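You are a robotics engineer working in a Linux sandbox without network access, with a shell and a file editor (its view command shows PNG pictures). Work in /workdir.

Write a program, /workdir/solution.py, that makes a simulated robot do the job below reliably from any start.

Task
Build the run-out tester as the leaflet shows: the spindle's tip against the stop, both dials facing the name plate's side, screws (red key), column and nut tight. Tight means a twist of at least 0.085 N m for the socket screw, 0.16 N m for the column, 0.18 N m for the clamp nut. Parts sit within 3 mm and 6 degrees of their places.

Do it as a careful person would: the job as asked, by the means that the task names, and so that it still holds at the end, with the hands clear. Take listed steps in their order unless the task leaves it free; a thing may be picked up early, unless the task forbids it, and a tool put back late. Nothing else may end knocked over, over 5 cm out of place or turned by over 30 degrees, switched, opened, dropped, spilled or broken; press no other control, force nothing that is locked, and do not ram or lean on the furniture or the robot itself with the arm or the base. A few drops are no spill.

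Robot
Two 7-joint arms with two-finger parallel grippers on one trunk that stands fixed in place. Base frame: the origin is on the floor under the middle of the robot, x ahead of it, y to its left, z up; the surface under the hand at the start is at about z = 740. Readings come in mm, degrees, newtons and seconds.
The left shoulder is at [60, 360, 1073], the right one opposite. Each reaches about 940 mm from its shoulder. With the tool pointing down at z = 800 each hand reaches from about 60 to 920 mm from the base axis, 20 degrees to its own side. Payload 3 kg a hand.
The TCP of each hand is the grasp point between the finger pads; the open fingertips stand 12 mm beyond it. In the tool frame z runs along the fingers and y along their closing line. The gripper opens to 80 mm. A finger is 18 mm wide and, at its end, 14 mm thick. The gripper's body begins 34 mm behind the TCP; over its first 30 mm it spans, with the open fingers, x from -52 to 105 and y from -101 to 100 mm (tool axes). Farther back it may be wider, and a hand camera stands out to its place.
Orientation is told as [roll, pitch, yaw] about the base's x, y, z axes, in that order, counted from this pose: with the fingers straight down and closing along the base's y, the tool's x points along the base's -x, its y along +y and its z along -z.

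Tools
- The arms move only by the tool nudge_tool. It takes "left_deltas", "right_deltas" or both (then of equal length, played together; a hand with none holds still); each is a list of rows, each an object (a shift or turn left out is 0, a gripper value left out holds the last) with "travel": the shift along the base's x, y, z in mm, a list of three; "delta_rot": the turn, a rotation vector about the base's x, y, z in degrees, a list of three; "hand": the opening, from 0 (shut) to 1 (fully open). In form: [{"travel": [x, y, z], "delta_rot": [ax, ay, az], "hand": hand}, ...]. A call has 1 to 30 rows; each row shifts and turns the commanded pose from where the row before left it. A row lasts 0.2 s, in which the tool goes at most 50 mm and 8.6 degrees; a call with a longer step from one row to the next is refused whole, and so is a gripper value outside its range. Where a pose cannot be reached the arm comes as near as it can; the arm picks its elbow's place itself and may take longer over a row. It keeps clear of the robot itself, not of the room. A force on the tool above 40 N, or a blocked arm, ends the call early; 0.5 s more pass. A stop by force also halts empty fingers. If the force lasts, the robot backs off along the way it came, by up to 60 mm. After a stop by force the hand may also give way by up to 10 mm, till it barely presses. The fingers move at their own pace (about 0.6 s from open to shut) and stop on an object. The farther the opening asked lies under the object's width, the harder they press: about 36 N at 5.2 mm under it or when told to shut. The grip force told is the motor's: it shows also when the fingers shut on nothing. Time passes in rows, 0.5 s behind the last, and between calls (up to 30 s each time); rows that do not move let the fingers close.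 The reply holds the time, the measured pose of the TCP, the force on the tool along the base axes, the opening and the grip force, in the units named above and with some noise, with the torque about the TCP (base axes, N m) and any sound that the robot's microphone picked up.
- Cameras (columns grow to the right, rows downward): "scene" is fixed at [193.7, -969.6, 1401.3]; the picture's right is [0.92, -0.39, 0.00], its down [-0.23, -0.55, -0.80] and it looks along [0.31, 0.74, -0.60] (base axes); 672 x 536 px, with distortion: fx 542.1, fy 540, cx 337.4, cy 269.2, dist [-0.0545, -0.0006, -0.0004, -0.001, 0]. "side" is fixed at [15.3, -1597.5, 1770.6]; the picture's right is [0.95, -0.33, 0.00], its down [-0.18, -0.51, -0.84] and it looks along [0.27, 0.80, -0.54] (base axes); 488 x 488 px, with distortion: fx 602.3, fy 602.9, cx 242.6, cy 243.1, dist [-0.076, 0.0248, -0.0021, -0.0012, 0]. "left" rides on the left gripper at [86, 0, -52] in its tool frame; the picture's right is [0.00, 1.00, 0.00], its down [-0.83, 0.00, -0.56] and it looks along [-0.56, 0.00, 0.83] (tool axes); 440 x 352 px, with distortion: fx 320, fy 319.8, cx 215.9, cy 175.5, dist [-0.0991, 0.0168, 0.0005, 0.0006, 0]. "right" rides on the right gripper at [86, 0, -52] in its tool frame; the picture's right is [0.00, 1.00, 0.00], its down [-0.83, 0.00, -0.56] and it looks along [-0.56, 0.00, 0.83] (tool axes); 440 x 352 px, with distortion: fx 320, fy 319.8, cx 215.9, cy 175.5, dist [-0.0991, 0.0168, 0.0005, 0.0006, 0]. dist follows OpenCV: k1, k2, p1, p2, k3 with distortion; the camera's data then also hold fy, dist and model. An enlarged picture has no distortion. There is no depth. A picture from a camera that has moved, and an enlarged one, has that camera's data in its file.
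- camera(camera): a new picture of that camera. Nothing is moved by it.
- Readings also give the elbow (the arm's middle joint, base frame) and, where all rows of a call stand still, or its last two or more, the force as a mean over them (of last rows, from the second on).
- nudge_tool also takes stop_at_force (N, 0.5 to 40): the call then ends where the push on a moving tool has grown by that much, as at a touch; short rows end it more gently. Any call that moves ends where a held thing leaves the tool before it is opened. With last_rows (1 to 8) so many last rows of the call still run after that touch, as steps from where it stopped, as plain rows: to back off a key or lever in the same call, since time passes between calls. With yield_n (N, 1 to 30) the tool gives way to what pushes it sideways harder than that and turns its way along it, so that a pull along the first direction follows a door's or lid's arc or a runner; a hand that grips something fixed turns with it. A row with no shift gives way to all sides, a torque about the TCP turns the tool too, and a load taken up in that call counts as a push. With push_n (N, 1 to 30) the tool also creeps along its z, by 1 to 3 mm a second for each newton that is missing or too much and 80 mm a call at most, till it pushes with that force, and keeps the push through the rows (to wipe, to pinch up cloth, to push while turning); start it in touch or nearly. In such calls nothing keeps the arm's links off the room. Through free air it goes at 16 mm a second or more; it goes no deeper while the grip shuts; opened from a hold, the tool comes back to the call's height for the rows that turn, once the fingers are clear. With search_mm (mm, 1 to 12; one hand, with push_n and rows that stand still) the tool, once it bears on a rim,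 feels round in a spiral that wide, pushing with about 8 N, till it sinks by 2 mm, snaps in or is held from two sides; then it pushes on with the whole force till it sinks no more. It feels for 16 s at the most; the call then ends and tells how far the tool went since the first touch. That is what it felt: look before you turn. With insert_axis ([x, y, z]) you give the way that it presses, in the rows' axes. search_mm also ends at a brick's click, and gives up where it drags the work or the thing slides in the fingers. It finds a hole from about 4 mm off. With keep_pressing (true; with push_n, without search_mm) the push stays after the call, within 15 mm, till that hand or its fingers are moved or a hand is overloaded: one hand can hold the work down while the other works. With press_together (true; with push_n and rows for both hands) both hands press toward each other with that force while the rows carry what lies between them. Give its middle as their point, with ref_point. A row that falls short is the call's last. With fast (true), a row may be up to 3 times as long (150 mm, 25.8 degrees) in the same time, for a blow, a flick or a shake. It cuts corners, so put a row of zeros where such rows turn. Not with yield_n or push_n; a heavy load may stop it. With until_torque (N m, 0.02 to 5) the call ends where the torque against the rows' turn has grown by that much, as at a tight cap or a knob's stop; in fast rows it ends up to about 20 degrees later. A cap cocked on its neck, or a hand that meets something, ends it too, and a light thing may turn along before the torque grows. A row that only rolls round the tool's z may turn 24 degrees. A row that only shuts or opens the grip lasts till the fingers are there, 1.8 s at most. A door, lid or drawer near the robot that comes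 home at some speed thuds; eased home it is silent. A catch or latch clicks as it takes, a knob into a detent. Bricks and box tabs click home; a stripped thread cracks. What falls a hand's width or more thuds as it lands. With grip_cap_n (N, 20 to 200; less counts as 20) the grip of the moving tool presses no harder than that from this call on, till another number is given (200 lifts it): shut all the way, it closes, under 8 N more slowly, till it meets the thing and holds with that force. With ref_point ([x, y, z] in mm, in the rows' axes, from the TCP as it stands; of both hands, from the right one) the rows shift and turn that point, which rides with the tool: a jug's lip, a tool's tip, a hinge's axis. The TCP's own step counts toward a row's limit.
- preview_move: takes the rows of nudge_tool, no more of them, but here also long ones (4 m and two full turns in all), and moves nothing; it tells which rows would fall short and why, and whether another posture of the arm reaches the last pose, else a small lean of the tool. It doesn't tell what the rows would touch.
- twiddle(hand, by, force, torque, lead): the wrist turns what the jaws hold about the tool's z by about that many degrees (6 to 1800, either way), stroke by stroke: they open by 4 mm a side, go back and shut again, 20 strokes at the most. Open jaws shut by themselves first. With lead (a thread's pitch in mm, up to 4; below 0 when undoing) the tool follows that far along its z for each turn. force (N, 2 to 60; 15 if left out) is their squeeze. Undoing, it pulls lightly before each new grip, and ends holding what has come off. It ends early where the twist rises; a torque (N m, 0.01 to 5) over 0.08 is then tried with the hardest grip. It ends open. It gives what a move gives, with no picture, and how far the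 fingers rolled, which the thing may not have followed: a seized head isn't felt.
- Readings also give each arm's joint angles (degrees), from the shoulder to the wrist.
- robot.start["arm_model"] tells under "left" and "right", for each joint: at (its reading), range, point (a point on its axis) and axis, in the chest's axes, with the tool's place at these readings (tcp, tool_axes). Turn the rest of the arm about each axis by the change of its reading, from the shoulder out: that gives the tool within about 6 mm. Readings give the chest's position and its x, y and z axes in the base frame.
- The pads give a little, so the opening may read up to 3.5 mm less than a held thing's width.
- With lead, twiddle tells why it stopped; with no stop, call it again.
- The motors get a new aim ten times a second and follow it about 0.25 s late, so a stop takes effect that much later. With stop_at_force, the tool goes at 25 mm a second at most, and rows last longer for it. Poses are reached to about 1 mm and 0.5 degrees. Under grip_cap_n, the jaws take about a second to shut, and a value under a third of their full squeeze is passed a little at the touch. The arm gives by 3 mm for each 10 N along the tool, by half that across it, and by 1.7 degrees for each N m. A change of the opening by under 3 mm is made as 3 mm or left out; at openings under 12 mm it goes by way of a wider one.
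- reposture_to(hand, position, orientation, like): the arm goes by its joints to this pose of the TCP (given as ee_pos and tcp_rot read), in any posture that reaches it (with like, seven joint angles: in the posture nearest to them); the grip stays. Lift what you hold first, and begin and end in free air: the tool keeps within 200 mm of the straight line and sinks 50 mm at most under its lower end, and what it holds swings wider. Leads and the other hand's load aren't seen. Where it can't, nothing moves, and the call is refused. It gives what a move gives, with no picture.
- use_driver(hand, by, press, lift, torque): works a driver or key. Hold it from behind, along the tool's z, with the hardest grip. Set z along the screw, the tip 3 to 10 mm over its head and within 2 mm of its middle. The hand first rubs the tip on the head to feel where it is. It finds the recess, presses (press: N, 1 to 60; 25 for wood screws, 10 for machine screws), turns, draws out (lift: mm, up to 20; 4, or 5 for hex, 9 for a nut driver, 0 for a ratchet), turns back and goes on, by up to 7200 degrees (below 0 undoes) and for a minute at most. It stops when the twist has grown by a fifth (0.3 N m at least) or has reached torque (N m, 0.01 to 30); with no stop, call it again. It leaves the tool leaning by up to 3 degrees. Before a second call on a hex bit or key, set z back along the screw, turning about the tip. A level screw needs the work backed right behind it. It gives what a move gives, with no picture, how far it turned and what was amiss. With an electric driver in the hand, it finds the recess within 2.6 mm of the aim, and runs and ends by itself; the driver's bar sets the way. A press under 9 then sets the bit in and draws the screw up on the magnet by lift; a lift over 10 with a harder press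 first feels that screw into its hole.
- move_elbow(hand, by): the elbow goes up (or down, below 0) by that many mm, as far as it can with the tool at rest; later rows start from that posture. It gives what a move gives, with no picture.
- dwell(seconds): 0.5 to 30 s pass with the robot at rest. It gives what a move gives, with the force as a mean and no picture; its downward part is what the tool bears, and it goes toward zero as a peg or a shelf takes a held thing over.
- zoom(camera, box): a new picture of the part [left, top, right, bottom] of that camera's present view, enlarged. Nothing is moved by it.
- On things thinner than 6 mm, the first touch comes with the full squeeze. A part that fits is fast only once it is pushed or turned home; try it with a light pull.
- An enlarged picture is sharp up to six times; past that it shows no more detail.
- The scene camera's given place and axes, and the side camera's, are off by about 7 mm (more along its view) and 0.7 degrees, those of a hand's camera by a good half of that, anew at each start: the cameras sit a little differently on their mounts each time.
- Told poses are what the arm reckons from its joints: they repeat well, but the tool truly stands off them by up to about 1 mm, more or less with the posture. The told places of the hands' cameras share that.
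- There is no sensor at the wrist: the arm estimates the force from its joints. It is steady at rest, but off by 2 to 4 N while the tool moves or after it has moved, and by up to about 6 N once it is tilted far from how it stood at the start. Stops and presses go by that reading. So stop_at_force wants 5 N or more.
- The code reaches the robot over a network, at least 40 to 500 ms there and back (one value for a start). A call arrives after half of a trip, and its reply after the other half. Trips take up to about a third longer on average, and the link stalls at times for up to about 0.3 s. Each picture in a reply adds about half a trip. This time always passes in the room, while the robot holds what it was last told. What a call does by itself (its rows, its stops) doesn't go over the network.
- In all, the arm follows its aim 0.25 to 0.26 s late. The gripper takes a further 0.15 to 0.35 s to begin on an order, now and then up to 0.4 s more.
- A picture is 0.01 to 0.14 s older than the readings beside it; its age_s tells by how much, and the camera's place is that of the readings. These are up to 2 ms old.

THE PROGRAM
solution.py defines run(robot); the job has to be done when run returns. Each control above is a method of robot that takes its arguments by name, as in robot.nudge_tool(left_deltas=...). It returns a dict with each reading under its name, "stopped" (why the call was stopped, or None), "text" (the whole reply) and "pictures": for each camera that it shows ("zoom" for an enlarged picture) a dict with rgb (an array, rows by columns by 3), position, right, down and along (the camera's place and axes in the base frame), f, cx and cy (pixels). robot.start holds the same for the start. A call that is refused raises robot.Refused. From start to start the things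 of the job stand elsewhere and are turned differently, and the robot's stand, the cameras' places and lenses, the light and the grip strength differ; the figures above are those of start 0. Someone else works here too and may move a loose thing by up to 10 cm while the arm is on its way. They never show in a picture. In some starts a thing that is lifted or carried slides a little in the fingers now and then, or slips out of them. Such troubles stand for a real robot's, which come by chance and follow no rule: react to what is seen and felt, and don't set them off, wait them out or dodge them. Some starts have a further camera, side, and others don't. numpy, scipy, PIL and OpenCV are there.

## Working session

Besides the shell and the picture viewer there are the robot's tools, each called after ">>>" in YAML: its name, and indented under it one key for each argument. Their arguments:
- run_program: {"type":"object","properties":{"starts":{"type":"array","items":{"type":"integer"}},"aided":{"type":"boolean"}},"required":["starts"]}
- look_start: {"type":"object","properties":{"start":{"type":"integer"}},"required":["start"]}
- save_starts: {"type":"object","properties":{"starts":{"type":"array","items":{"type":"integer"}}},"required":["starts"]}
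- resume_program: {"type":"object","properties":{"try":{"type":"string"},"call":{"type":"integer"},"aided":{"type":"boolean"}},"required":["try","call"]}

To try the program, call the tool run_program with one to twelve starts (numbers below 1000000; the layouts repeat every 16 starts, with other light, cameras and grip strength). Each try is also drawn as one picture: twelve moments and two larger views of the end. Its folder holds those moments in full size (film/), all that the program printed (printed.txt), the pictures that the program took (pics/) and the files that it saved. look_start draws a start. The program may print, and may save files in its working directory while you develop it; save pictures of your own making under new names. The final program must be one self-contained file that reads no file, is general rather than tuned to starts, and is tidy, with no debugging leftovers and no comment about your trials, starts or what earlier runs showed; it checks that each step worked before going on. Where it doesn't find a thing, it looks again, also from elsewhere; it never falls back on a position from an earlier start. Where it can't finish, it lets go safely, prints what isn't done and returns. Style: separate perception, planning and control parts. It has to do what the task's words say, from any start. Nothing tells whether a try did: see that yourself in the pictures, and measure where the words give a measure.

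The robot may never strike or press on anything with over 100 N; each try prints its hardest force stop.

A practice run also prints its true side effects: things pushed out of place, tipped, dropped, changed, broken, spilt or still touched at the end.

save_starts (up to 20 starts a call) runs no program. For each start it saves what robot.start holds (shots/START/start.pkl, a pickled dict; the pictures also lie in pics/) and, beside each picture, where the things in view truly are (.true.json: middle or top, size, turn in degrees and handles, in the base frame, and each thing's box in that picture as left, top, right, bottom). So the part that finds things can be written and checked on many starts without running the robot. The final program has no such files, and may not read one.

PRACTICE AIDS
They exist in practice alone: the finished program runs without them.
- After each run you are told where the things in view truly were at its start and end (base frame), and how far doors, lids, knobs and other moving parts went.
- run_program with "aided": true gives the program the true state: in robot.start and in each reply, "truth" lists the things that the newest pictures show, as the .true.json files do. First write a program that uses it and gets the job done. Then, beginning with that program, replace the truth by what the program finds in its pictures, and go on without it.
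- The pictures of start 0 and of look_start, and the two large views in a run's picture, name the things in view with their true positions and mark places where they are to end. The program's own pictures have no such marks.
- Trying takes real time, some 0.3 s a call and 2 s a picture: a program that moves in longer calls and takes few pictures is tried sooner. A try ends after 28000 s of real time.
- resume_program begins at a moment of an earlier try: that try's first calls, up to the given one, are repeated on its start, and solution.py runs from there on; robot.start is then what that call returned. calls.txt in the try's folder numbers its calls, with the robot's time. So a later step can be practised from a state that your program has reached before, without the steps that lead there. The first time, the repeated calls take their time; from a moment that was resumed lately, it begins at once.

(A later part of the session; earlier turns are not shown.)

```bash
cd /workdir && cat src/85_handling.py src/88_fitting.py
```

```text
# ======================================================================================
# Control: taking parts, passing them from hand to hand, and laying them down
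# ======================================================================================

FROM_THE_OPEN = 9.0     # about what a plan costs at most for a part that lies in the open


class Handler:
    def __init__(self, rig, world, mover, eyes):
        self.rig, self.world, self.mover, self.eyes = rig, world, mover, eyes
        self.planner = Planner(world, rig.arms)

    def fetch(self, part, goals, entry, coaxial=False):
        """Gets a part into a hand that can put it at one of the goals, and returns that hand's arm."""
        for arm in self.rig.arms:
            if arm.load is part:
                if (arm.grasp.coaxial or not coaxial) and self.planner.put(arm, goals, entry):
                    return arm
                plan = self.planner.pass_on(arm, goals, entry, coaxial)
                if plan:
                    return self.hand_over(part, plan)
            if arm.load:
                self.put_down(arm)
        plan = self.uncover(part, goals, entry, coaxial)
        self.pick(part, plan.take)
        return self.hand_over(part, plan) if plan.give else plan.take.arm

    def uncover(self, part, goals, entry, coaxial):
        """Finds a part and moves what is in the way, or the part itself, till there is a good plan for it."""
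        moved = []
        while len(moved) < 5:
            self.eyes.locate(part)
            others = [other for other in self.world.loose() if other.T is not None and other not in moved + [part]
                      and other.kind is not KEY]
            on_top = lying_on(part, others)
            if on_top:
                moved.append(on_top[0])
                self.eyes.locate(on_top[0])
                self.lay_aside(on_top[0])
                continue
            plan = self.planner.plan(part, goals, entry, coaxial)
            if plan and (plan.cost < FROM_THE_OPEN + 2 or part in moved):
                return plan
            limit = plan.cost - FROM_THE_OPEN if plan else np.inf
            neighbours = [] if plan else [other for other in sorted(others, key=part.distance_to) if part.distance_to(other) < 40]
            nuisance = next((each for each in [part] + neighbours if moved.count(each) < 2 and self.lay_aside(each, limit)), None)
            if nuisance:
                moved.append(nuisance)
            elif plan:
                return plan
            else:
                break
        raise Failure(f"no grasp of the {part.kind.name} was found")

    def lay_aside(self, part, limit=np.inf):
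        """Moves a part into the open; tells whether there was a way to that costs less than limit."""
        plan = self.planner.aside(part)
        if plan is None or plan.cost > limit:
            return False
        self.pick(part, plan.take)
        self.lay_down(plan.put, LIFT)
        return True

    def approach(self, contact, T):
        """Travels to the pose T before a contact. One that cannot be got to is shunned from then on."""
        try:
            self.mover.travel(contact.arm, T, contact.posture, contact.T)
        except Failure:
            self.planner.shunned.append((contact.arm, contact.T))
            raise

    def pick(self, part, contact):
        arm = contact.arm
        self.mover.park(self.rig.other(arm))
        self.rig.grip(arm, contact.opening)
        self.approach(contact, backed(contact.T, STAND_OFF))
        before = part.T
        self.eyes.sight(arm, part)
        self.world.set_down(part)
        self.close_in(part, contact, shifted(contact.T, (part.T @ inverse(before) @ contact.T - contact.T)[:3, 3]))
        self.mover.rise(arm)
        if not contact.grasp.rough:
            self.eyes.in_hand(arm)

    def close_in(self, part, contact, T):
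        """Goes straight in to the tool pose T and shuts the jaws on the part."""
        arm, width = contact.arm, contact.grasp.width
        self.mover.slide(arm, backed(T, 22))
        self.mover.slide(arm, shifted(T, (arm.aim[:3, 3] - arm.T[:3, 3]) * (1, 1, 0)), 4.0, 10.0)
        tips = apply(arm.T, hand_shape(arm.width).corners)
        deep_enough = contact.grasp.spot + (T - arm.T)[:3, 3] @ T[:3, 2] < 10.6 or self.world.height(tips) < 2
        if gap(arm.T, T)[0] < 3 and deep_enough:
            self.rig.grip(arm, 0)
            if (2 if contact.grasp.rough else width - 3.8) < arm.width < width + 2.5:
                missed = apply(inverse(arm.T), T[:3, 3]) * (1, 0, 1)
                arm.pinch = arm.width if contact.grasp.rough else width
                return arm.holds(part, arm.T @ pose(missed) @ inverse(contact.grasp.T))
            self.rig.grip(arm, contact.opening)
            self.eyes.misses.append((part, part.T))
        self.planner.shunned.append((arm, contact.T))
        self.mover.slide(arm, backed(arm.aim, STAND_OFF))
        raise Failure(f"the {part.kind.name} was missed")

    def hand_over(self, part, plan):
        giver, taker = plan.give.arm, plan.receive.arm

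        def target(room_needed):
            T = part.T @ inverse(plan.give.part_pose) @ plan.receive.T
            if self.mover.room(taker, part).around(hand_shape(plan.receive.opening), T, 2) < room_needed:
                raise Failure(f"the {part.kind.name} has slid in the fingers")
            return T

        self.mover.park(taker)
        self.rig.grip(taker, plan.receive.opening)
        self.mover.travel(giver, plan.give.T, plan.give.posture)
        self.eyes.in_hand(giver)
        T = target(0.5)
        self.mover.travel(taker, backed(T, STAND_OFF), plan.receive.posture, T)
        self.eyes.sight(taker, part)
        giver.holds(part, part.T)
        self.close_in(part, plan.receive, target(-1.5))
        self.let_go(giver, plan.give.opening)
        self.mover.park(giver)
        self.eyes.in_hand(taker)
        return taker

    def let_go(self, arm, opening):
        arm.holds(None)
        self.rig.grip(arm, opening)
        self.mover.slide(arm, backed(arm.aim, 15), 5.0)
        self.mover.slide(arm, backed(arm.aim, STAND_OFF - 15))

    def lay_down(self, contact, lift):
        """Comes down to a contact that is lift over the floor, and on till the part or a finger touches; lets go there."""
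        arm = contact.arm
        self.approach(contact, shifted(contact.T, 30 * Z))
        self.mover.slide(arm, shifted(contact.T, 12 * Z))
        self.mover.slide(arm, shifted(contact.T, -(lift + 0.5) * Z), 2.0, 6.0)
        self.let_go(arm, contact.opening)

    def put_down(self, arm):
        """Lays what a hand holds in the open: if need be with the fingers straight down, however the part then lies."""
        part, R = arm.load, arm.load.T[:3, :3]
        upright = aligning(arm.T[:3, 2], -Z) @ R
        self.mover.park(self.rig.other(arm))
        for level, lift in ((at_rest(part.kind, R), LIFT), (at_rest(part.kind, upright), LIFT), (upright, 13)):
            contact = self.planner.put(arm, resting_places(self.world, part, level, lift))
            if contact:
                return self.lay_down(contact, lift)
        raise Failure(f"no place was found for the {part.kind.name}")
# ======================================================================================
# Control: putting parts in
# ======================================================================================

def loosened(arm):
    """Whether a hand holds the key by its handle, and that has swivelled or slid toward the fingertips."""
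    return arm.load.kind is KEY and arm.pinch > 10 and not (arm.grasp.coaxial and arm.grasp.T[2, 3] < KEY_HANDLE + 7.5)


class Fitter:
    def __init__(self, rig, world, mover, eyes, handler):
        self.rig, self.world, self.mover, self.eyes, self.handler = rig, world, mover, eyes, handler

    def bring(self, part, fixture, goals, entry, mates=(), coaxial=False):
        """Brings a part over one of some poses in a fixture's frame; returns the contact that puts it there."""
        places = lambda: [fixture.T @ T for T in goals]
        for _ in range(4):
            if coaxial and any(arm.load is part and loosened(arm) for arm in self.rig.arms):
                self.stow(part)
            arm = self.handler.fetch(part, places(), entry, coaxial)
            contact = self.handler.planner.put(arm, places(), entry)
            if contact is None:
                continue
            self.mover.park(self.rig.other(arm))
            self.handler.approach(contact, shifted(contact.T, (entry + HOVER) * Z))
            goal = inverse(fixture.T) @ contact.part_pose
            G = self.eyes.line_up(arm, fixture, goal, mates)
            aimed = shifted(contact.T, (G - fixture.T @ goal)[:3, 3])
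            if (np.array(gap(G @ inverse(arm.hold), aimed)) < (4, 3)).all():
                return replace(contact, grasp=arm.grasp, part_pose=G)
        raise Failure(f"the {part.kind.name} could not be brought to its place")

    def put_in(self, part, seat):
        """Brings a part to its seat and lets it down; returns the contact by which it is still held."""
        mates = [other for other in self.world.built if other.kind in seat.mates]
        contact = self.bring(part, self.world.base, seat.poses(), seat.entry, mates, seat.by_hand)
        if part.kind is VEE:
            self.tip_in(contact)
        self.lower(contact, seat.entry)
        return contact

    def lower(self, contact, entry, spare=4.5):
        """Lets a part down to its place, or to within spare of it, feeling for the way in where it bears on a rim."""
        arm, part = contact.arm, contact.arm.load
        left = lambda: arm.T[2, 3] - contact.T[2, 3]
        if left() > entry + 3:
            self.mover.settle(arm, shifted(contact.T, (entry + 3) * Z))
            self.mover.slide(arm, shifted(arm.aim, -(left() + 1) * Z), 2.0, 8.0)
        for _ in range(3):
            before = left()
            if before < 1.2:
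                break
            self.rig.play(arm, [arm.aim] * 3, push_n=12, search_mm=4, insert_axis=[0, 0, -1])
            if left() > before - 1:
                break
        if not -8 < left() < min(entry / 2, spare) or np.linalg.norm((part.T - contact.part_pose)[:2, 3]) > 6:
            self.mover.slide(arm, shifted(arm.aim, (entry + HOVER - left()) * Z), 4.0)
            raise Failure(f"the {part.kind.name} did not go in")

    def tip_in(self, contact):
        """Sets a vee block into its pocket, which has no lead-in: one corner first, and that into the pocket's corner."""
        arm = contact.arm
        side = max((-1, 1), key=lambda sign: -(contact.part_pose[:3, 0] * sign) @ contact.T[:3, 2])
        corner = np.array([7.0 * side, 15, 0])

        def tool(tilt, inward):
            lean = turn(X, -tilt) @ turn(Y, side * tilt)
            lifted = pose(corner + (-side * inward, -inward, POCKET_DEPTH), lean) @ pose(-corner)
            return contact.part_pose @ lifted @ contact.grasp.T

        stages = [tool(5, 1.5), tool(5, -1.8), tool(4, -0.6), tool(0, 0), tool(0, 0)]
        self.mover.slide(arm, shifted(stages[0], 7 * Z))
        self.mover.settle(arm, shifted(stages[0], 2 * Z))
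        self.mover.slide(arm, shifted(arm.aim, -7 * Z), 1.5, 6.0)
        path = [pose(arm.aim[:3, 3] + (T - stages[0])[:3, 3], T[:3, :3] @ stages[0][:3, :3].T @ arm.aim[:3, :3])
                for A, B in zip(stages, stages[1:]) for T in glide(A, B, 0.6, 1.0)]
        self.rig.play(arm, path, push_n=9, insert_axis=[0, 0, -1])

    def release(self, contact, fixture, rests=lambda T: [T]):
        """Lets go of a part at its place on a fixture and makes sure that it stays there."""
        arm, part = contact.arm, contact.arm.load
        self.handler.let_go(arm, contact.opening)
        if not self.eyes.finds_at(part, fixture, rests(inverse(fixture.T) @ contact.part_pose), arm):
            raise Failure(f"the {part.kind.name} does not sit in its place")

    def stow(self, key):
        """Puts the key back into its block."""
        (kind, T), = HOLDERS[KEY]
        board = next(board for board in self.world.boards if board.kind is kind)
        contact = self.bring(key, board, [T], KEY_BLOCK_HEIGHT)
        self.lower(contact, KEY_BLOCK_HEIGHT, 12)
        self.release(contact, board)

    @contextlib.contextmanager
    def fingers_at(self, push):
        """Brings the shut fingers to where a push on the tester begins, and takes them back afterwards.

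        Gives the push as it is after a look at the base by that hand."""
        arm, base, before = push.arm, self.world.base, self.world.base.T
        self.handler.planner.shunned.append((arm, push.T))
        self.mover.park(self.rig.other(arm))
        self.rig.grip(arm, 0)
        self.mover.travel(arm, backed(push.start, STAND_OFF), push.posture, push.start)
        self.eyes.refit(base, [self.eyes.view(arm)])
        push = replace(push, T=base.T @ inverse(before) @ push.T)
        try:
            self.mover.slide(arm, backed(push.start, 18))
            if not self.mover.slide(arm, push.start, 3.0, 8.0):
                raise Failure("the fingers met something on their way in")
            yield push
            self.mover.slide(arm, push.start, 2.0)
        finally:
            self.mover.slide(arm, shifted(arm.aim, -2 * unit(push.run_up)), 2.0)
            self.mover.slide(arm, backed(arm.aim, STAND_OFF))

    def push_home(self, seat):
        """Pushes the spindle along the vees with the shut fingers till its tip meets the stop."""
        planned = self.handler.planner.spindle_push(seat)
        if planned is None:
            raise Failure("the spindle's end is out of reach")
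        with self.fingers_at(planned) as push:
            arm, way = push.arm, unit(push.run_up)
            short = lambda: (push.T - arm.T)[:3, 3] @ way
            for _ in range(3):
                if short() > 0.3:
                    self.mover.slide(arm, shifted(arm.aim, (short() + 1.5) * way), 0.5, 6.0)
            arrived = short() < 0.8
        seat.part.T = self.world.base.T @ seat.T
        if not arrived:
            raise Failure("the spindle did not slide to the stop")
```

```bash
cd /workdir && cat src/89_tightening.py src/25_leaflet.py src/70_control.py
```

```text
# ======================================================================================
# Control: tightening
# ======================================================================================

SEATED = 2.2        # how far a threaded part may seem to stand above its seat and yet be down
LOOK_OVER = 18.0    # how high the key's tip is over a socket while that is looked at
KEY_TWIST = 0.3     # N m; the wrist's own friction counts toward it
PECKS = ((0, 0), (0, 0), (0, 0), (0.8, 0), (-0.8, 0))       # where the key tries for a socket, in turn


class Tightener:
    def __init__(self, rig, world, mover, eyes, fitter):
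        self.rig, self.world, self.mover, self.eyes, self.fitter = rig, world, mover, eyes, fitter
        self.handler, self.planner = fitter.handler, fitter.handler.planner

    def free_arc(self, arm, start, about, angle, step):
        """As much of a turn about the vertical through a point, from a pose on, as the room and the wrist allow."""
        room, hand = self.mover.room(arm), hand_shape(arm.width + 8)
        path = arc(start, about, np.clip(angle, *arm.chain.roll_left(arm.joints)), step)
        return list(itertools.takewhile(lambda T: room.around(hand, T, 3) > 2, path))

    # ---- with the key

    def drive(self, seat, key):
        """Runs a socket screw down with the key, stroke by stroke, and tightens it."""
        base, head = self.world.base, seat.T[:3, 3] + (SCREW_LENGTH + seat.thread.length) * Z
        arm = self.fitter.bring(key, base, [pose(head + 6 * Z, turn(Z, yaw)) for yaw in range(0, 360, 30)], 0, coaxial=True).arm
        try:
            socket = self.find_socket(arm, apply(seat.part.T, SCREW_LENGTH * Z))
            self.feel_tip(arm, socket)
            self.run_down(arm, socket, seat.thread)
        finally:
            self.draw_out(arm)
        if self.eyes.height_over(arm, seat) > SEATED:
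            raise Failure("the socket screw is not down")

    def draw_out(self, arm):
        """Lifts the key out of a socket; where it binds, it is eased round."""
        for angle in (-4, -4, 12):
            if self.mover.slide(arm, shifted(arm.aim, LOOK_OVER * Z), 4.0, 12.0):
                return
            self.mover.slide(arm, arm.aim @ spin(Z, angle))

    def with_tip_at(self, arm, point, yaw=None):
        """The tool pose that has the key upright, its tip at a point and its handle along yaw."""
        return pose(point, turn(Z, heading(arm.load.T[:3, 0]) if yaw is None else yaw)) @ inverse(arm.hold)

    def swing_over(self, arm, socket, angle):
        """Lifts the key to where the camera sees the socket past it, and turns it by up to so much."""
        lift = glide(arm.aim, shifted(arm.aim, (socket[2] + LOOK_OVER - arm.load.T[2, 3]) * Z), 8.0)
        self.rig.play(arm, lift + lift[-1:] + self.free_arc(arm, lift[-1], socket, angle, 25), fast=True)

    def find_socket(self, arm, near):
        """The middle of a screw's socket, as seen from two sides."""
        lines = [self.eyes.socket(arm, near)[0]]
        self.swing_over(arm, near, 160 if arm.chain.roll_left(arm.joints)[1] > 120 else -160)
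        lines.append(self.eyes.socket(arm, near)[0])
        if angle_between(lines[0][1], lines[1][1]) < 15 or np.linalg.norm(crossing(lines) - near) > 8:
            raise Failure("the screw's socket could not be placed")
        return crossing(lines)

    def feel_tip(self, arm, socket):
        """The camera tells on which sight line the key's tip is; a touch on the screw's rim tells how far along."""
        key = arm.load
        self.mover.slide(arm, self.with_tip_at(arm, socket + 6 * Z + 3.5 * key.T[:3, 1]), 6.0)
        if self.mover.slide(arm, shifted(arm.aim, -13 * Z), 1.2, 6.0):
            raise Failure("the key did not meet the screw")
        sight = key.T[:3, 3] - apply(arm.T, arm.camera.place)
        arm.holds(key, shifted(key.T, sight / sight[2] * (socket[2] + COUNTERSINK - key.T[2, 3])))

    def run_down(self, arm, socket, thread):
        """Before each stroke the socket is looked at: for how its flats stand, and for how far down it has gone."""
        misses, spare = 0, thread.length + 4
        while misses < len(PECKS) and spare > 0:
            self.swing_over(arm, socket, 360)
            self.mover.straighten(arm)
            sight, flat = self.eyes.socket(arm, socket)
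            off = crossing([sight, (socket, Z)]) - socket
            if np.linalg.norm(off[:2]) > 1.6 or abs(off[2]) > 4.5:
                raise Failure("the screw is not where it was")
            socket = socket + 0.5 * off[2] * Z
            if not self.enter(arm, socket + off * (1, 1, 0), flat, PECKS[misses]):
                misses += 1
                continue
            roll = arm.joints[6]
            if self.key_stroke(arm, socket, thread):
                return
            sunk = thread.pitch * abs(arm.joints[6] - roll) / 360
            misses, spare, socket = 0, spare - max(sunk, 0.3), socket - sunk * Z
        raise Failure("the key does not turn the screw")

    def enter(self, arm, socket, flat, offset):
        """Turns the key to suit the socket and lets it down; tells whether it has gone in."""
        yaw = heading(arm.load.T[:3, 0])
        yaw -= (yaw - flat + 6) % 60 - 6
        over = self.with_tip_at(arm, socket + 4 * Z + turn(Z, yaw) @ (*offset, 0), yaw)
        self.mover.slide(arm, over, 5.0)
        self.mover.slide(arm, shifted(over, (over @ arm.hold - arm.load.T)[:3, 3] - 7 * Z), 2.5)
        height = arm.load.T[2, 3] - socket[2]
        if height > 3.3:
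            arm.holds(arm.load, shifted(arm.load.T, -(height + 1.5) * Z))
            raise Failure("the key has slid in the fingers")
        return height < 0.35

    def key_stroke(self, arm, socket, thread):
        """Turns the key clockwise as far as it goes; tells whether the screw is tight: it then stops the key again and again."""
        def stopped(angle, step, **options):
            start = shifted(arm.aim, (arm.load.T - arm.aim @ arm.hold)[:3, 3] * (1, 1, 0))
            path = self.free_arc(arm, start, socket, angle, step)
            path = [shifted(T, -thread.pitch * step * count / 360 * Z) for count, T in enumerate(path)]
            return bool(path) and bool(self.rig.play(arm, path, until_torque=KEY_TWIST, **options)["stopped"])

        tight = stopped(-360, 25, fast=True) and stopped(-20, 2) and stopped(-12, 2)
        self.mover.slide(arm, arc(arm.aim, socket, 4, 4)[0])
        return tight

    # ---- by hand

    def start_thread(self, contact):
        """Turns a part that has just been set on its thread for as far as there is room, so that the thread takes."""
        arm = contact.arm
        path = self.free_arc(arm, arm.aim, arm.load.T[:3, 3], -90, 6)
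        if path:
            self.rig.play(arm, path, until_torque=0.25)

    def tighten(self, seat, gauge_seat):
        """Tightens the column or the nut by hand. The nut would drag the gauge arm round, so the other hand bars that."""
        plan = seat.kind is NUT and self.planner.steadied_strokes(seat.part, seat.thread, gauge_seat)
        plan = plan or self.planner.strokes(seat.part, seat.thread)
        if plan is None:
            raise Failure(f"there is no room to turn the {seat.kind.name}")
        if plan.helper is None:
            self.mover.park(self.rig.other(plan.arm))
            return self.turn_down(seat, plan)
        with self.fitter.fingers_at(plan.helper) as push:
            self.mover.slide(push.arm, shifted(push.T, (push.arm.aim - push.arm.T)[:3, 3]), 1.0, 6.0)
            self.turn_down(seat, plan)

    def turn_down(self, seat, plan):
        """Screws a part down between the fingers, stroke by stroke, till it is tight.

        The arm's own friction can stop a stroke, so it takes several stops in a row. Weak fingers slip under the
        twist that is tried first; they make more turns than the thread has, and then try the least twist slowly."""
        part, thread, arm, start = seat.part, seat.thread, plan.arm, plan.start
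        self.rig.grip(arm, thread.opening)
        self.mover.travel(arm, backed(start, STAND_OFF), plan.posture, start)
        left = self.eyes.height_over(arm, seat)
        start = pose(apply(part.T, thread.grip_height * Z), start[:3, :3])
        self.mover.slide(arm, backed(start, 8), 4.0, 10.0)
        self.mover.settle(arm, start)
        lowest = shifted(arm.aim, -left * Z)

        def stops(count, degrees, span, pace, twist):
            """Whether, within so many degrees, the twist ends so many strokes in a row early."""
            nonlocal left
            streak = 0
            while streak < count and degrees > 0:
                turned, stopped = self.stroke(arm, shifted(lowest, left * Z), span, thread, pace if left < SEATED else 10, twist)
                streak = streak + 1 if stopped and turned < 45 else 0
                left, degrees = max(0.0, left - thread.pitch * turned / 360), degrees - turned
            return streak == count

        try:
            tight = stops(3, 360 * (thread.length + 2.5) / thread.pitch, plan.span, thread.pace, 1.6 * thread.twist) or \
                stops(2, 400, 40, 3, thread.twist)
        finally:
            self.handler.let_go(arm, thread.opening)
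        if self.eyes.height_over(arm, seat) > SEATED or not tight:
            raise Failure(f"the {part.kind.name} did not get tight")

    def stroke(self, arm, start, span, thread, pace, twist):
        """Takes a new grip at a pose and turns clockwise, pace degrees a row, till the twist has grown by so much.

        The hand comes to the pose the same way round, so that the joints' friction does not count as twist.
        Returns how far it turned, and whether the twist stopped it."""
        before = arc(start, start[:3, 3], 4, 4)[-1]
        if self.rig.play(arm, glide(arm.aim, before, turn_step=20) + [start])["stopped"]:
            raise Failure("the hand met something while it took a new grip")
        self.rig.grip(arm, 0)
        if abs(arm.width - thread.width + 1) > 3:
            raise Failure("the fingers did not get their grip")
        reply = self.rig.play(arm, arc(arm.aim, arm.aim[:3, 3], -span, pace), until_torque=twist)
        turned = gap(start, arm.T)[1]
        self.rig.grip(arm, thread.opening)
        return turned, bool(reply["stopped"])
# ======================================================================================
# Models: what the leaflet shows
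# ======================================================================================

@dataclass
class Thread:
    """A part's thread: how far it is screwed in, its pitch, and the twist (N m) at which it is tight.

    One that is turned by hand is gripped at grip_height, where it is width across, and tightened at pace degrees a row."""
    length: float
    pitch: float
    twist: float
    grip_height: float = None
    width: float = None
    pace: float = None

    @property
    def opening(self):
        return self.width + 8


@dataclass(eq=False)
class Seat:
    """Where a part goes, in the base's frame.

    entry: how far it is let down after it could first touch; mates: the kinds of parts that guide it;
    sag: how it leans under the gauge arm's weight till the nut is tight;
    finished: whether it has been tightened, or pushed home, where it needs that."""
    kind: Kind
    T: np.ndarray
    entry: float
    mates: tuple = ()
    thread: Thread = None
    sag: np.ndarray = None
    part: Thing = None
    finished: bool = False

    @property
    def by_hand(self):
        return bool(self.thread and self.thread.width)

    @property
    def loose(self):
        """The part's pose before it is screwed in or pushed home."""
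        return shifted(self.T, self.thread.length * Z if self.thread else 4.0 * X if self.kind is SPINDLE else 0)

    def poses(self):
        """The poses in which the part may be put in. The column's leave room for a first stroke beside the rod."""
        if self.kind is COLUMN:
            return [self.loose @ spin(Z, yaw) for yaw in (105, 120, 135, 285, 300, 315)]
        return same_poses(self.kind, self.loose)

    def rests(self, T):
        """The poses in which the part may stand once it has been let go of at T."""
        if self.thread:
            return [T] + [shifted(self.T, height * Z) for height in np.linspace(self.thread.length, 0, 4)]
        return [T] if self.sag is None else [self.T @ self.sag, self.T]


# The kind of part that shuts another in.
CAPTOR = {VEE: SCREW, ROD: ARM, SPINDLE: DIAL, COLUMN: SLEEVE, SLEEVE: ARM, ARM: WASHER, WASHER: NUT}


def leaflet_steps():
    """The seats of each of the leaflet's steps, in its order."""
    on_column = lambda z: pose((*COLUMN_XY, z))
    return [
        [Seat(VEE, pose((x, VEE_Y, -POCKET_DEPTH)), POCKET_DEPTH) for x in POCKET_XS],
        [Seat(SCREW, pose((x, SCREW_Y, -11.6)), 9.4, (), Thread(6.0, 1.0, 0.085)) for x in POCKET_XS],
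        [Seat(ROD, pose((*ROD_XY, -14)), 14), Seat(STOP, pose((*STOP_XY, -14)), 14)],
        [Seat(SPINDLE, pose((STOP_XY[0] + 6, VEE_Y, SPINDLE_Z), frame(X, Z)), 6)],
        [Seat(COLUMN, on_column(0), 6.2, (), Thread(6.3, 1.5, 0.16, 67.5, 18, 20))],
        [Seat(SLEEVE, on_column(12), 82, (COLUMN,))],
        [Seat(ARM, on_column(62), 32, (COLUMN, ROD), sag=pose(1.75 * Z, turn(X, 7.2)))],
        [Seat(WASHER, on_column(74), 20, (COLUMN,), sag=pose((0, 0.8, 3.1), turn(X, 5.2)))],
        [Seat(NUT, on_column(82), 4.7, (COLUMN,), Thread(7.3, 1.25, 0.18, 18, 32.4, 4))],
        [Seat(DIAL, pose((x, VEE_Y, 100)), 42, (ARM,)) for x in (-29, 17)],
    ]
# ======================================================================================
# Control: the two arms
# ======================================================================================

SIDES = ("left", "right")


class Arm:
    """One arm: its last readings, the pose that it was last told, and the part that it holds."""

    def __init__(self, side, start):
        self.side, self.sign = side, 1 if side == "left" else -1
        chest = pose(start["chest position"], np.array(start["chest axes"], float).T)
        self.chain = Chain(start["arm_model"][side], chest)
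        self.load = self.hold = self.first_hold = self.pinch = None
        self.read(start)
        self.aim = self.T
        self.camera = Camera(apply(inverse(self.T), start["pictures"][side]["position"]))

    def read(self, reply):
        get = lambda name: np.array(reply[f"{self.side}_{name}"], float)
        self.T = pose(get("ee_pos"), Rotation.from_euler("xyz", get("tcp_rot"), degrees=True).as_matrix() @ DOWN)
        self.joints, self.force, self.torque = get("joint angles"), get("contact_force"), get("wrist_torque")
        self.width = float(get("grip_width"))
        if self.load:
            self.load.T = self.T @ self.hold

    def holds(self, part, T=None, anew=True):
        """Notes which part the hand holds, if any, and where that is; anew unless it is the same hold, better seen."""
        self.load = part
        if part:
            part.T, self.hold = T, inverse(self.T) @ T
            self.first_hold = self.hold if anew else self.first_hold

    @property
    def grasp(self):
        return Grasp(inverse(self.hold), self.pinch, 0, True)

    @property
    def hand(self):
        return Thing(hand_kind(round(self.width)), self.T)


def rows_of(poses):
    """The rows that lead through poses. The robot takes shifts in tenths of a millimetre."""
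    travels = np.diff([(T[:3, 3] - poses[0][:3, 3]).round(1) for T in poses], axis=0).round(1)
    return [{"travel": travel.tolist(), "delta_rot": rotvec(b[:3, :3] @ a[:3, :3].T).round(4).tolist()}
            for travel, a, b in zip(travels, poses, poses[1:])]


class Rig:
    """The robot's controls, with the arms' state kept up to date."""

    def __init__(self, robot):
        self.robot = robot
        self.arms = [Arm(side, robot.start) for side in SIDES]

    def other(self, arm):
        return self.arms[arm is self.arms[0]]

    def call(self, tool, **arguments):
        try:
            reply = getattr(self.robot, tool)(**arguments)
        except self.robot.Refused as refusal:
            raise Refusal(f"{tool} was refused: {refusal}") from refusal
        if "left_ee_pos" in reply:
            for arm in self.arms:
                arm.read(reply)
        return reply

    def work(self, tool, arm, **arguments):
        """Calls a control that moves an arm by itself."""
        reply = self.call(tool, hand=arm.side, **arguments)
        arm.aim = arm.T
        self.check_holds(reply)
        return reply

    def check_holds(self, reply):
        """Raises Slip if a hand's jaws have shut past its part. They open again, and the part is taken to be below."""
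        if "left the tool" in (reply["stopped"] or ""):
            self.call("dwell", seconds=1.0)
        for arm in self.arms:
            part = arm.load
            if part and arm.width < max(min(arm.pinch - 4.5, 0.5 * arm.pinch), 1.5):
                arm.holds(None)
                part.T = shifted(part.T, (BOARD_Z - apply(part.T, part.shape.corners)[:, 2].min()) * Z)
                self.grip(arm, max(arm.pinch, 12))
                raise Slip(f"the {part.kind.name} has slipped out")

    def swing(self, arm, T, posture):
        """Turns the joints evenly to a pose, and to the posture there that is nearest to the one given."""
        angles = Rotation.from_matrix(T[:3, :3] @ DOWN).as_euler("xyz", degrees=True)
        reply = self.work("reposture_to", arm, position=T[:3, 3].tolist(), orientation=angles.tolist(), like=posture.tolist())
        if reply["stopped"] or gap(arm.T, T)[0] > 6:
            raise Failure(f"the {arm.side} arm did not arrive ({reply['stopped']})")
        arm.aim = T

    def play(self, arm, path, opening=None, **options):
        """Sends poses as rows, 30 a call; returns the last reply, which may tell of a stop."""
        for first in range(0, len(path), 30):
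            poses = [arm.aim] + path[first:first + 30]
            rows = rows_of(poses)
            if opening is not None:
                rows[0]["hand"] = float(np.clip(opening / FULL_OPENING, 0, 1))
            arm.aim = poses[-1]
            reply = self.call("nudge_tool", **{arm.side + "_deltas": rows}, **options)
            astray = opening is None and (np.array(gap(arm.aim, arm.T)) > (2.5, 1.2)).any() and np.linalg.norm(arm.force) < 6
            if "on the row's line" in reply["text"]:
                arm.aim = min((T for a, b in zip(poses, poses[1:]) for T in [a] + glide(a, b, step=0.2, turn_step=0.5)),
                              key=lambda T: sum(gap(T, arm.T)))
            elif reply["stopped"] or astray or "push_n" in options:
                arm.aim = arm.T
            self.check_holds(reply)
            if reply["stopped"]:
                break
        return reply

    def grip(self, arm, opening):
        return self.play(arm, [arm.aim], opening)

    def allows(self, arm, path):
        """Whether the robot itself finds a path in reach."""
        poses = [arm.aim] + path[::-1][::len(path) // 30 + 1][::-1]
        return "every row is in reach" in self.call("preview_move", **{arm.side + "_deltas": rows_of(poses)})["text"]
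```

```bash
cd /workdir && sed -n 1,270p src/80_looking.py
```

```text
# ======================================================================================
# Perception on the move: where the hands look from, and what they look for
# ======================================================================================

SURE = 0.45     # the least rating at which a part counts as seen from close by
SHOWN = 0.38    # the least edge score at which a part is taken to be just where it is expected
IN_PLACE = 0.25  # the least edge score at which the base or a board is taken to be where it was

# From where the left hand sees its half of the bench, and the right one mirrored: x, y, distance, pitch and yaw.
LOOKOUTS = ((520, 290, 520, 34, 0), (770, 300, 600, 2, 0), (520, 680, 600, 2, 90))


def camera_pose(point, distance, yaw, pitch):
    """The tool pose at which its camera looks at a point; at pitch 34 it looks straight down."""
    R = tool_rotation(yaw, pitch)
    return pose(point - R @ apply(CAMERA_IN_TOOL, distance * Z), R)


def ball(centre, radius):
    return centre + radius * directions(24)


class Eyes:
    """Keeps the world up to date by the hands' cameras."""

    def __init__(self, rig, world, mover):
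        self.rig, self.world, self.mover = rig, world, mover
        self.strays = []            # the base and the boards, if they have been seen to have left their places
        self.doubts = Counter()     # how often a doubtful sighting of a part has been acted on
        self.alarms = []            # things that were not seen where they were expected, with that pose and the eye
        self.misses = []            # the parts that the fingers have shut on in vain, with their poses then
        self.first_views, self.first_places = [], []        # the bench and the parts as they were at the start

    def view(self, arm, points=None):
        """A picture by an arm's camera; with points, enlarged to hold just them."""
        if points is None:
            picture = self.rig.call("camera", camera=arm.side)["pictures"][arm.side]
        else:
            lens = self.rig.robot.start["pictures"][arm.side]
            size = np.array(np.shape(lens["rgb"])[1::-1])
            q = apply(inverse(arm.T @ CAMERA_IN_TOOL @ arm.camera.mount), points)
            pixels = np.clip(q[:, :2] / np.maximum(q[:, 2:], 20) * lens["f"] + (lens["cx"], lens["cy"]), 0, size)
            half = size / 2 * np.clip(((np.ptp(pixels, axis=0) + 10) / size).max(), 1 / 6, 1)
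            middle = np.clip((pixels.min(0) + pixels.max(0)) / 2, half, size - half)
            box = np.rint([*(middle - half), *(middle + half)]).astype(int).tolist()
            picture = self.rig.call("zoom", camera=arm.side, box=box)["pictures"]["zoom"]
        return View(picture, arm.camera, [arm.hand, self.rig.other(arm).hand])

    def arm_for(self, point):
        """The arm that is to look at a point: an empty one on that side. The other gets out of its way."""
        arm = min(self.rig.arms, key=lambda each: 1000 * bool(each.load) + abs(point[1] - 300 * each.sign)
                  + 0.25 * np.linalg.norm(each.T[:3, 3] - point))
        self.mover.park(self.rig.other(arm))
        return arm

    def go_and_see(self, arm, points, distance, earlier=(), but=(), pitches=(0, 17, -20, -35)):
        """Takes the camera to where it sees most of some points, and from another side than the earlier views."""
        centre, room, options = points.mean(0), self.mover.room(arm), []
        things = [thing for thing in self.world.things(*but) if np.linalg.norm(thing.centre - centre) < thing.shape.radius + 200]
        for yaw, pitch, far in itertools.product(range(0, 360, 30), pitches, (1, 1.3)):
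            T = camera_pose(centre, far * distance, yaw, pitch)
            if arm.chain.cramped(T):
                continue
            eye = apply(T, CAMERA_IN_TOOL[:3, 3])
            hidden = np.any([thing.shape.hides(apply(inverse(thing.T), points), apply(inverse(thing.T), eye), 1.0)
                             for thing in things], axis=0)
            novelty = min([angle_between(eye - centre, view.eye - centre) for view in earlier] + [50])
            options.append((3 * np.mean(hidden) - novelty / 25 + gap(arm.T, T)[1] / 220 + 2 * far - min(pitch, 0) / 25, T))
        tried = []
        for cost, T in sorted(options, key=lambda option: option[0]):
            if len(tried) < 6 and self.mover.clearance(room, arm, T) >= BERTH:
                q = room.posture(arm.chain, T)
                tried += [] if q is None else [(cost + arm.chain.strain(q), T)]
        for _, T in sorted(tried, key=lambda option: option[0]):
            with contextlib.suppress(Failure):
                return self.mover.travel(arm, T)
        raise Failure("a place cannot be looked at")

    def views_of(self, arm, points, distance, count):
        views = []
        for _ in range(count):
            self.go_and_see(arm, points, distance, views)
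            views.append(self.view(arm))
        return views

    def overview(self, arm, point, distance, pitch=34, yaw=0):
        """A wide picture of a point, as nearly from above, or at that pitch, as the arm's reach allows."""
        goals = [camera_pose(np.array(point, float), distance, yaw, pitch - less) for less in (0, 10, 20, 30)]
        easy = [T for T in goals if any(arm.chain.strain(arm.chain.postures(T)[:1]) < 1)]
        self.mover.travel(arm, (easy + goals[-1:])[0])
        return self.view(arm)

    def look_out(self, arm, x, y, distance, pitch, yaw):
        return self.overview(arm, (x, y * arm.sign, TABLE_Z), distance, pitch, yaw * arm.sign)

    # ---- the first look round

    def survey(self):
        """Finds the boards, the base and the things behind them, and learns how the cameras sit."""
        world, arms = self.world, self.rig.arms
        self.first_views = [self.look_out(arm, *lookout) for lookout in LOOKOUTS for arm in arms]
        for arm in arms:
            own = [view for view in self.first_views if view.camera is arm.camera]
            arm.camera.balance(own[0].rgb)
            find_mount(own)
        views = self.first_views[:4]
        self.find_boards(views)
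        self.find_scenery(views)
        self.find_base(views)
        close = []
        for board in world.boards:
            arm = self.arm_for(board.centre)
            close.append([self.overview(arm, board.T[:3, 3], 420)])
            for _ in range(2):
                self.go_and_see(arm, apply(board.T, rectangle((-80, 80), (-80, 80), 60)), 380, close[-1], pitches=(6,))
                close[-1].append(self.view(arm))
        for arm in arms[::1 if arm is arms[0] else -1]:
            self.mover.park(self.rig.other(arm))
            views += self.views_of(arm, apply(world.base.T, rectangle((-80, 80), (-60, 60), 1)), 260, 3)
        self.calibrate(views + close[0] + close[1])
        for board in world.boards:
            missing = [part for part in world.parts if HOME[part.kind] is board.kind]
            near = lambda points: world.on_bench(points) & (board.shape.distance(apply(inverse(board.T), points)) < 110)
            self.find(missing, min(close, key=lambda three: np.linalg.norm(three[0].eye - board.centre)), near)
        self.first_places = [Thing(part.kind, part.T) for part in world.known()]

    def find_boards(self, views):
        for x in (400, 640, None):
            boards = []
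            for _ in range(2):
                boards += filter(None, [find_fixture(VEE_BOARD, views, BOARD_Z, np.arange(0, 180, 2.5), boards)])
            if len(boards) == 2:
                self.world.boards = boards
                return
            if x:
                views += [self.overview(arm, (x, 260 * arm.sign, TABLE_Z), 560) for arm in self.rig.arms]
        raise Failure("the boards with the parts were not found")

    def find_scenery(self, views):
        boards = self.world.boards
        leaflet = find_fixture(LEAFLET, views, TABLE_Z, np.arange(-125, -54, 2.5), boards)
        cloth = find_cloth(views, min(board.centre[0] for board in boards) + 60)
        self.world.scenery = list(filter(None, (leaflet, cloth)))

    def find_base(self, views):
        between = np.mean([board.T[:3, 3] for board in self.world.boards], axis=0)
        for shift in ((0, 0, 0), (80, 0, 0), (-80, 0, 0), (0, 150, 0), (0, -150, 0)):
            views.append(self.overview(self.arm_for(between + shift), between + shift, 480))
            base = find_fixture(BASE, views[-1:], BASE_Z, np.arange(0, 180, 3), self.world.boards)
            if base and base.score > 1.3 and views[-1].inside(views[-1].project(base.T[:3, 3]), 70):
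                self.world.base.T = base.T
                return
        raise Failure("the base was not found")

    def calibrate(self, views):
        """Fits the base, the boards and the cameras' mounts to all views together."""
        world = self.world
        for reaches in ((10, 7, 5, 4, 3), (4, 3, 2, 1.5, 1.2)):
            things = [world.base] + world.boards
            priors = [lying_flat(levelled(thing)) for thing in things]
            fit(things, views, reaches, things, priors, [arm.camera for arm in self.rig.arms], stride=2)
            world.base.T = identify([world.base], [BASE], views)[0].T
            world.boards = identify(world.boards, [VEE_BOARD, GAUGE_BOARD], views)
            self.track(views)
            self.strays = []
        for thing in world.scenery:
            if thing.kind is LEAFLET:
                fit([thing], views, (10, 6, 4, 2), world.things(), [lying_flat(thing.T)])

    # ---- loose parts

    def evidence(self, views, *but):
        fixtures = [thing for thing in self.world.fixtures if thing.kind.colour != SOFT]
        return Evidence(views, fixtures, self.world.known(*but))

    def find(self, missing, views, allowed):
        evidence = self.evidence(views)
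        evidence.find(missing, allowed, self.world.holders)
        for part in missing:
            if part.T is not None:
                self.world.set_down(part)
        return evidence

    def confirm(self, part, point=None, follow=True):
        """Looks closely at a part, or for it at a point; tells whether it is there. Its neighbours are fitted too.

        A part that turns up at the edge of the pictures is followed and looked at once more."""
        world, kind = self.world, part.kind
        point = part.centre if point is None else point
        arm, views = self.arm_for(point), []
        target = ball(point, 0.4 * kind.shape.radius) if part.T is None else apply(part.T, some(kind.shape.spots[0], 40))
        for count in (2, 3):
            while len(views) < count:
                self.go_and_see(arm, target, 210 + 0.4 * kind.shape.radius, views, (part,))
                if not views:
                    self.track([self.view(arm)])
                views.append(self.view(arm, ball(point, kind.shape.radius + 22)))
            evidence = self.evidence(views, part)
            rated = [] if part.T is None else [evidence.polish(kind, *evidence.settle(kind, part.T))]
            holders = [T for T in world.holders(kind) if np.linalg.norm(apply(T, kind.shape.centre) - point) < 15]
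            rated += [(score + 0.15, T) for score, T in (evidence.settle(kind, T, True, PLAY_IN_HOLDER) for T in holders)]
            if not rated or rated[0][0] < SURE + 0.15:
                near = lambda points: np.linalg.norm(points - point, axis=1) < kind.shape.radius + 25
                rated += evidence.search(kind, near, most=2)
                rated += [] if part.T is None else [evidence.polish(kind, *evidence.settle_lying(kind, part.T))]
            score, T = max(rated, key=lambda entry: entry[0], default=(0, None))
            if score > SURE + 0.1 or score < FOUND - 0.1:
                break
        if score < SURE - 0.1:
            return False
        part.T, part.score = T, score
        if follow and np.linalg.norm(part.centre - point) > 20:
            return self.confirm(part, follow=False)
        near = [other for other in world.loose() if other.T is not None and other is not self.rig.other(arm).load
                and np.linalg.norm(other.centre - point) < kind.shape.radius + other.shape.radius + 15]
        fit(near, views, (2, 1.2, 0.8), world.things(),
            [Prior(other.T, *(PLAY_IN_HOLDER if world.in_holder(other) else ((1.5,) * 3, (3,) * 3))) for other in near])
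        for other in near:
            world.set_down(other)
        return True

    def locate(self, part):
        """Makes sure where a part is; if it is not where it was, searches round there and then everywhere."""
        world, doubtful, looked_at = self.world, [], []
        sure = SURE + 0.13 * (part.kind in (SCREW, KEY))        # any dark gap looks somewhat like their shanks

        def seen(point=None):
            if self.confirm(part, point):
                score = part.score - 0.2 * sum(other is part and unlike(part.kind, T, part.T)[0] < 4 for other, T in self.misses)
                if score >= sure:
                    return True
                doubtful.append((score, part.T))
            part.T = None
            return False

        def any_seen(points):
            for point in points:
                if all(np.linalg.norm(point - other) > 15 for other in looked_at):
                    looked_at.append(point)
                    with contextlib.suppress(Failure):
                        if seen(point):
                            return True
            return False

        spots = [] if part.T is None else [(np.array([*part.centre[:2], BOARD_Z]), 340)]
        if part.T is not None and seen():
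            return
        self.find_strays()
        fixtures = sorted(world.boards + [world.base], key=lambda thing: (thing.kind is not HOME[part.kind], thing.kind is not BASE))
        corners = [[(p, 270) for p in apply(thing.T, rectangle((-95, 95), (-100, 100), 0))] for thing in fixtures]
        spots += [(fixtures[0].T[:3, 3], 380), *corners[0], *((thing.T[:3, 3], 380) for thing in fixtures[1:]), *corners[1], *corners[2]]
        for count, (centre, distance) in enumerate(spots):
            if doubtful and count >= 2 + 4 * self.doubts[part]:
                break
            with contextlib.suppress(Failure):
                views = self.views_of(self.arm_for(centre), centre + rectangle((-60, 60), (-60, 60), 25), distance, 3)
                self.track(views)
                self.forget_moved(views)
                missing = [part] + [other for other in world.loose() if other.T is None and other is not part]
                evidence = self.find(missing, views, world.on_bench)
                if part.T is not None and seen() or any_seen(evidence.places(part.kind, world.on_bench, 3)):
                    return
            if count == 0 and any_seen(self.new_places(part.kind, centre)):
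                return
        if not doubtful:
            raise Failure(f"the {part.kind.name} was not found")
        part.score, part.T = max(doubtful, key=lambda rated: rated[0])
        self.doubts[part] += 1

    def new_places(self, kind, near):
```

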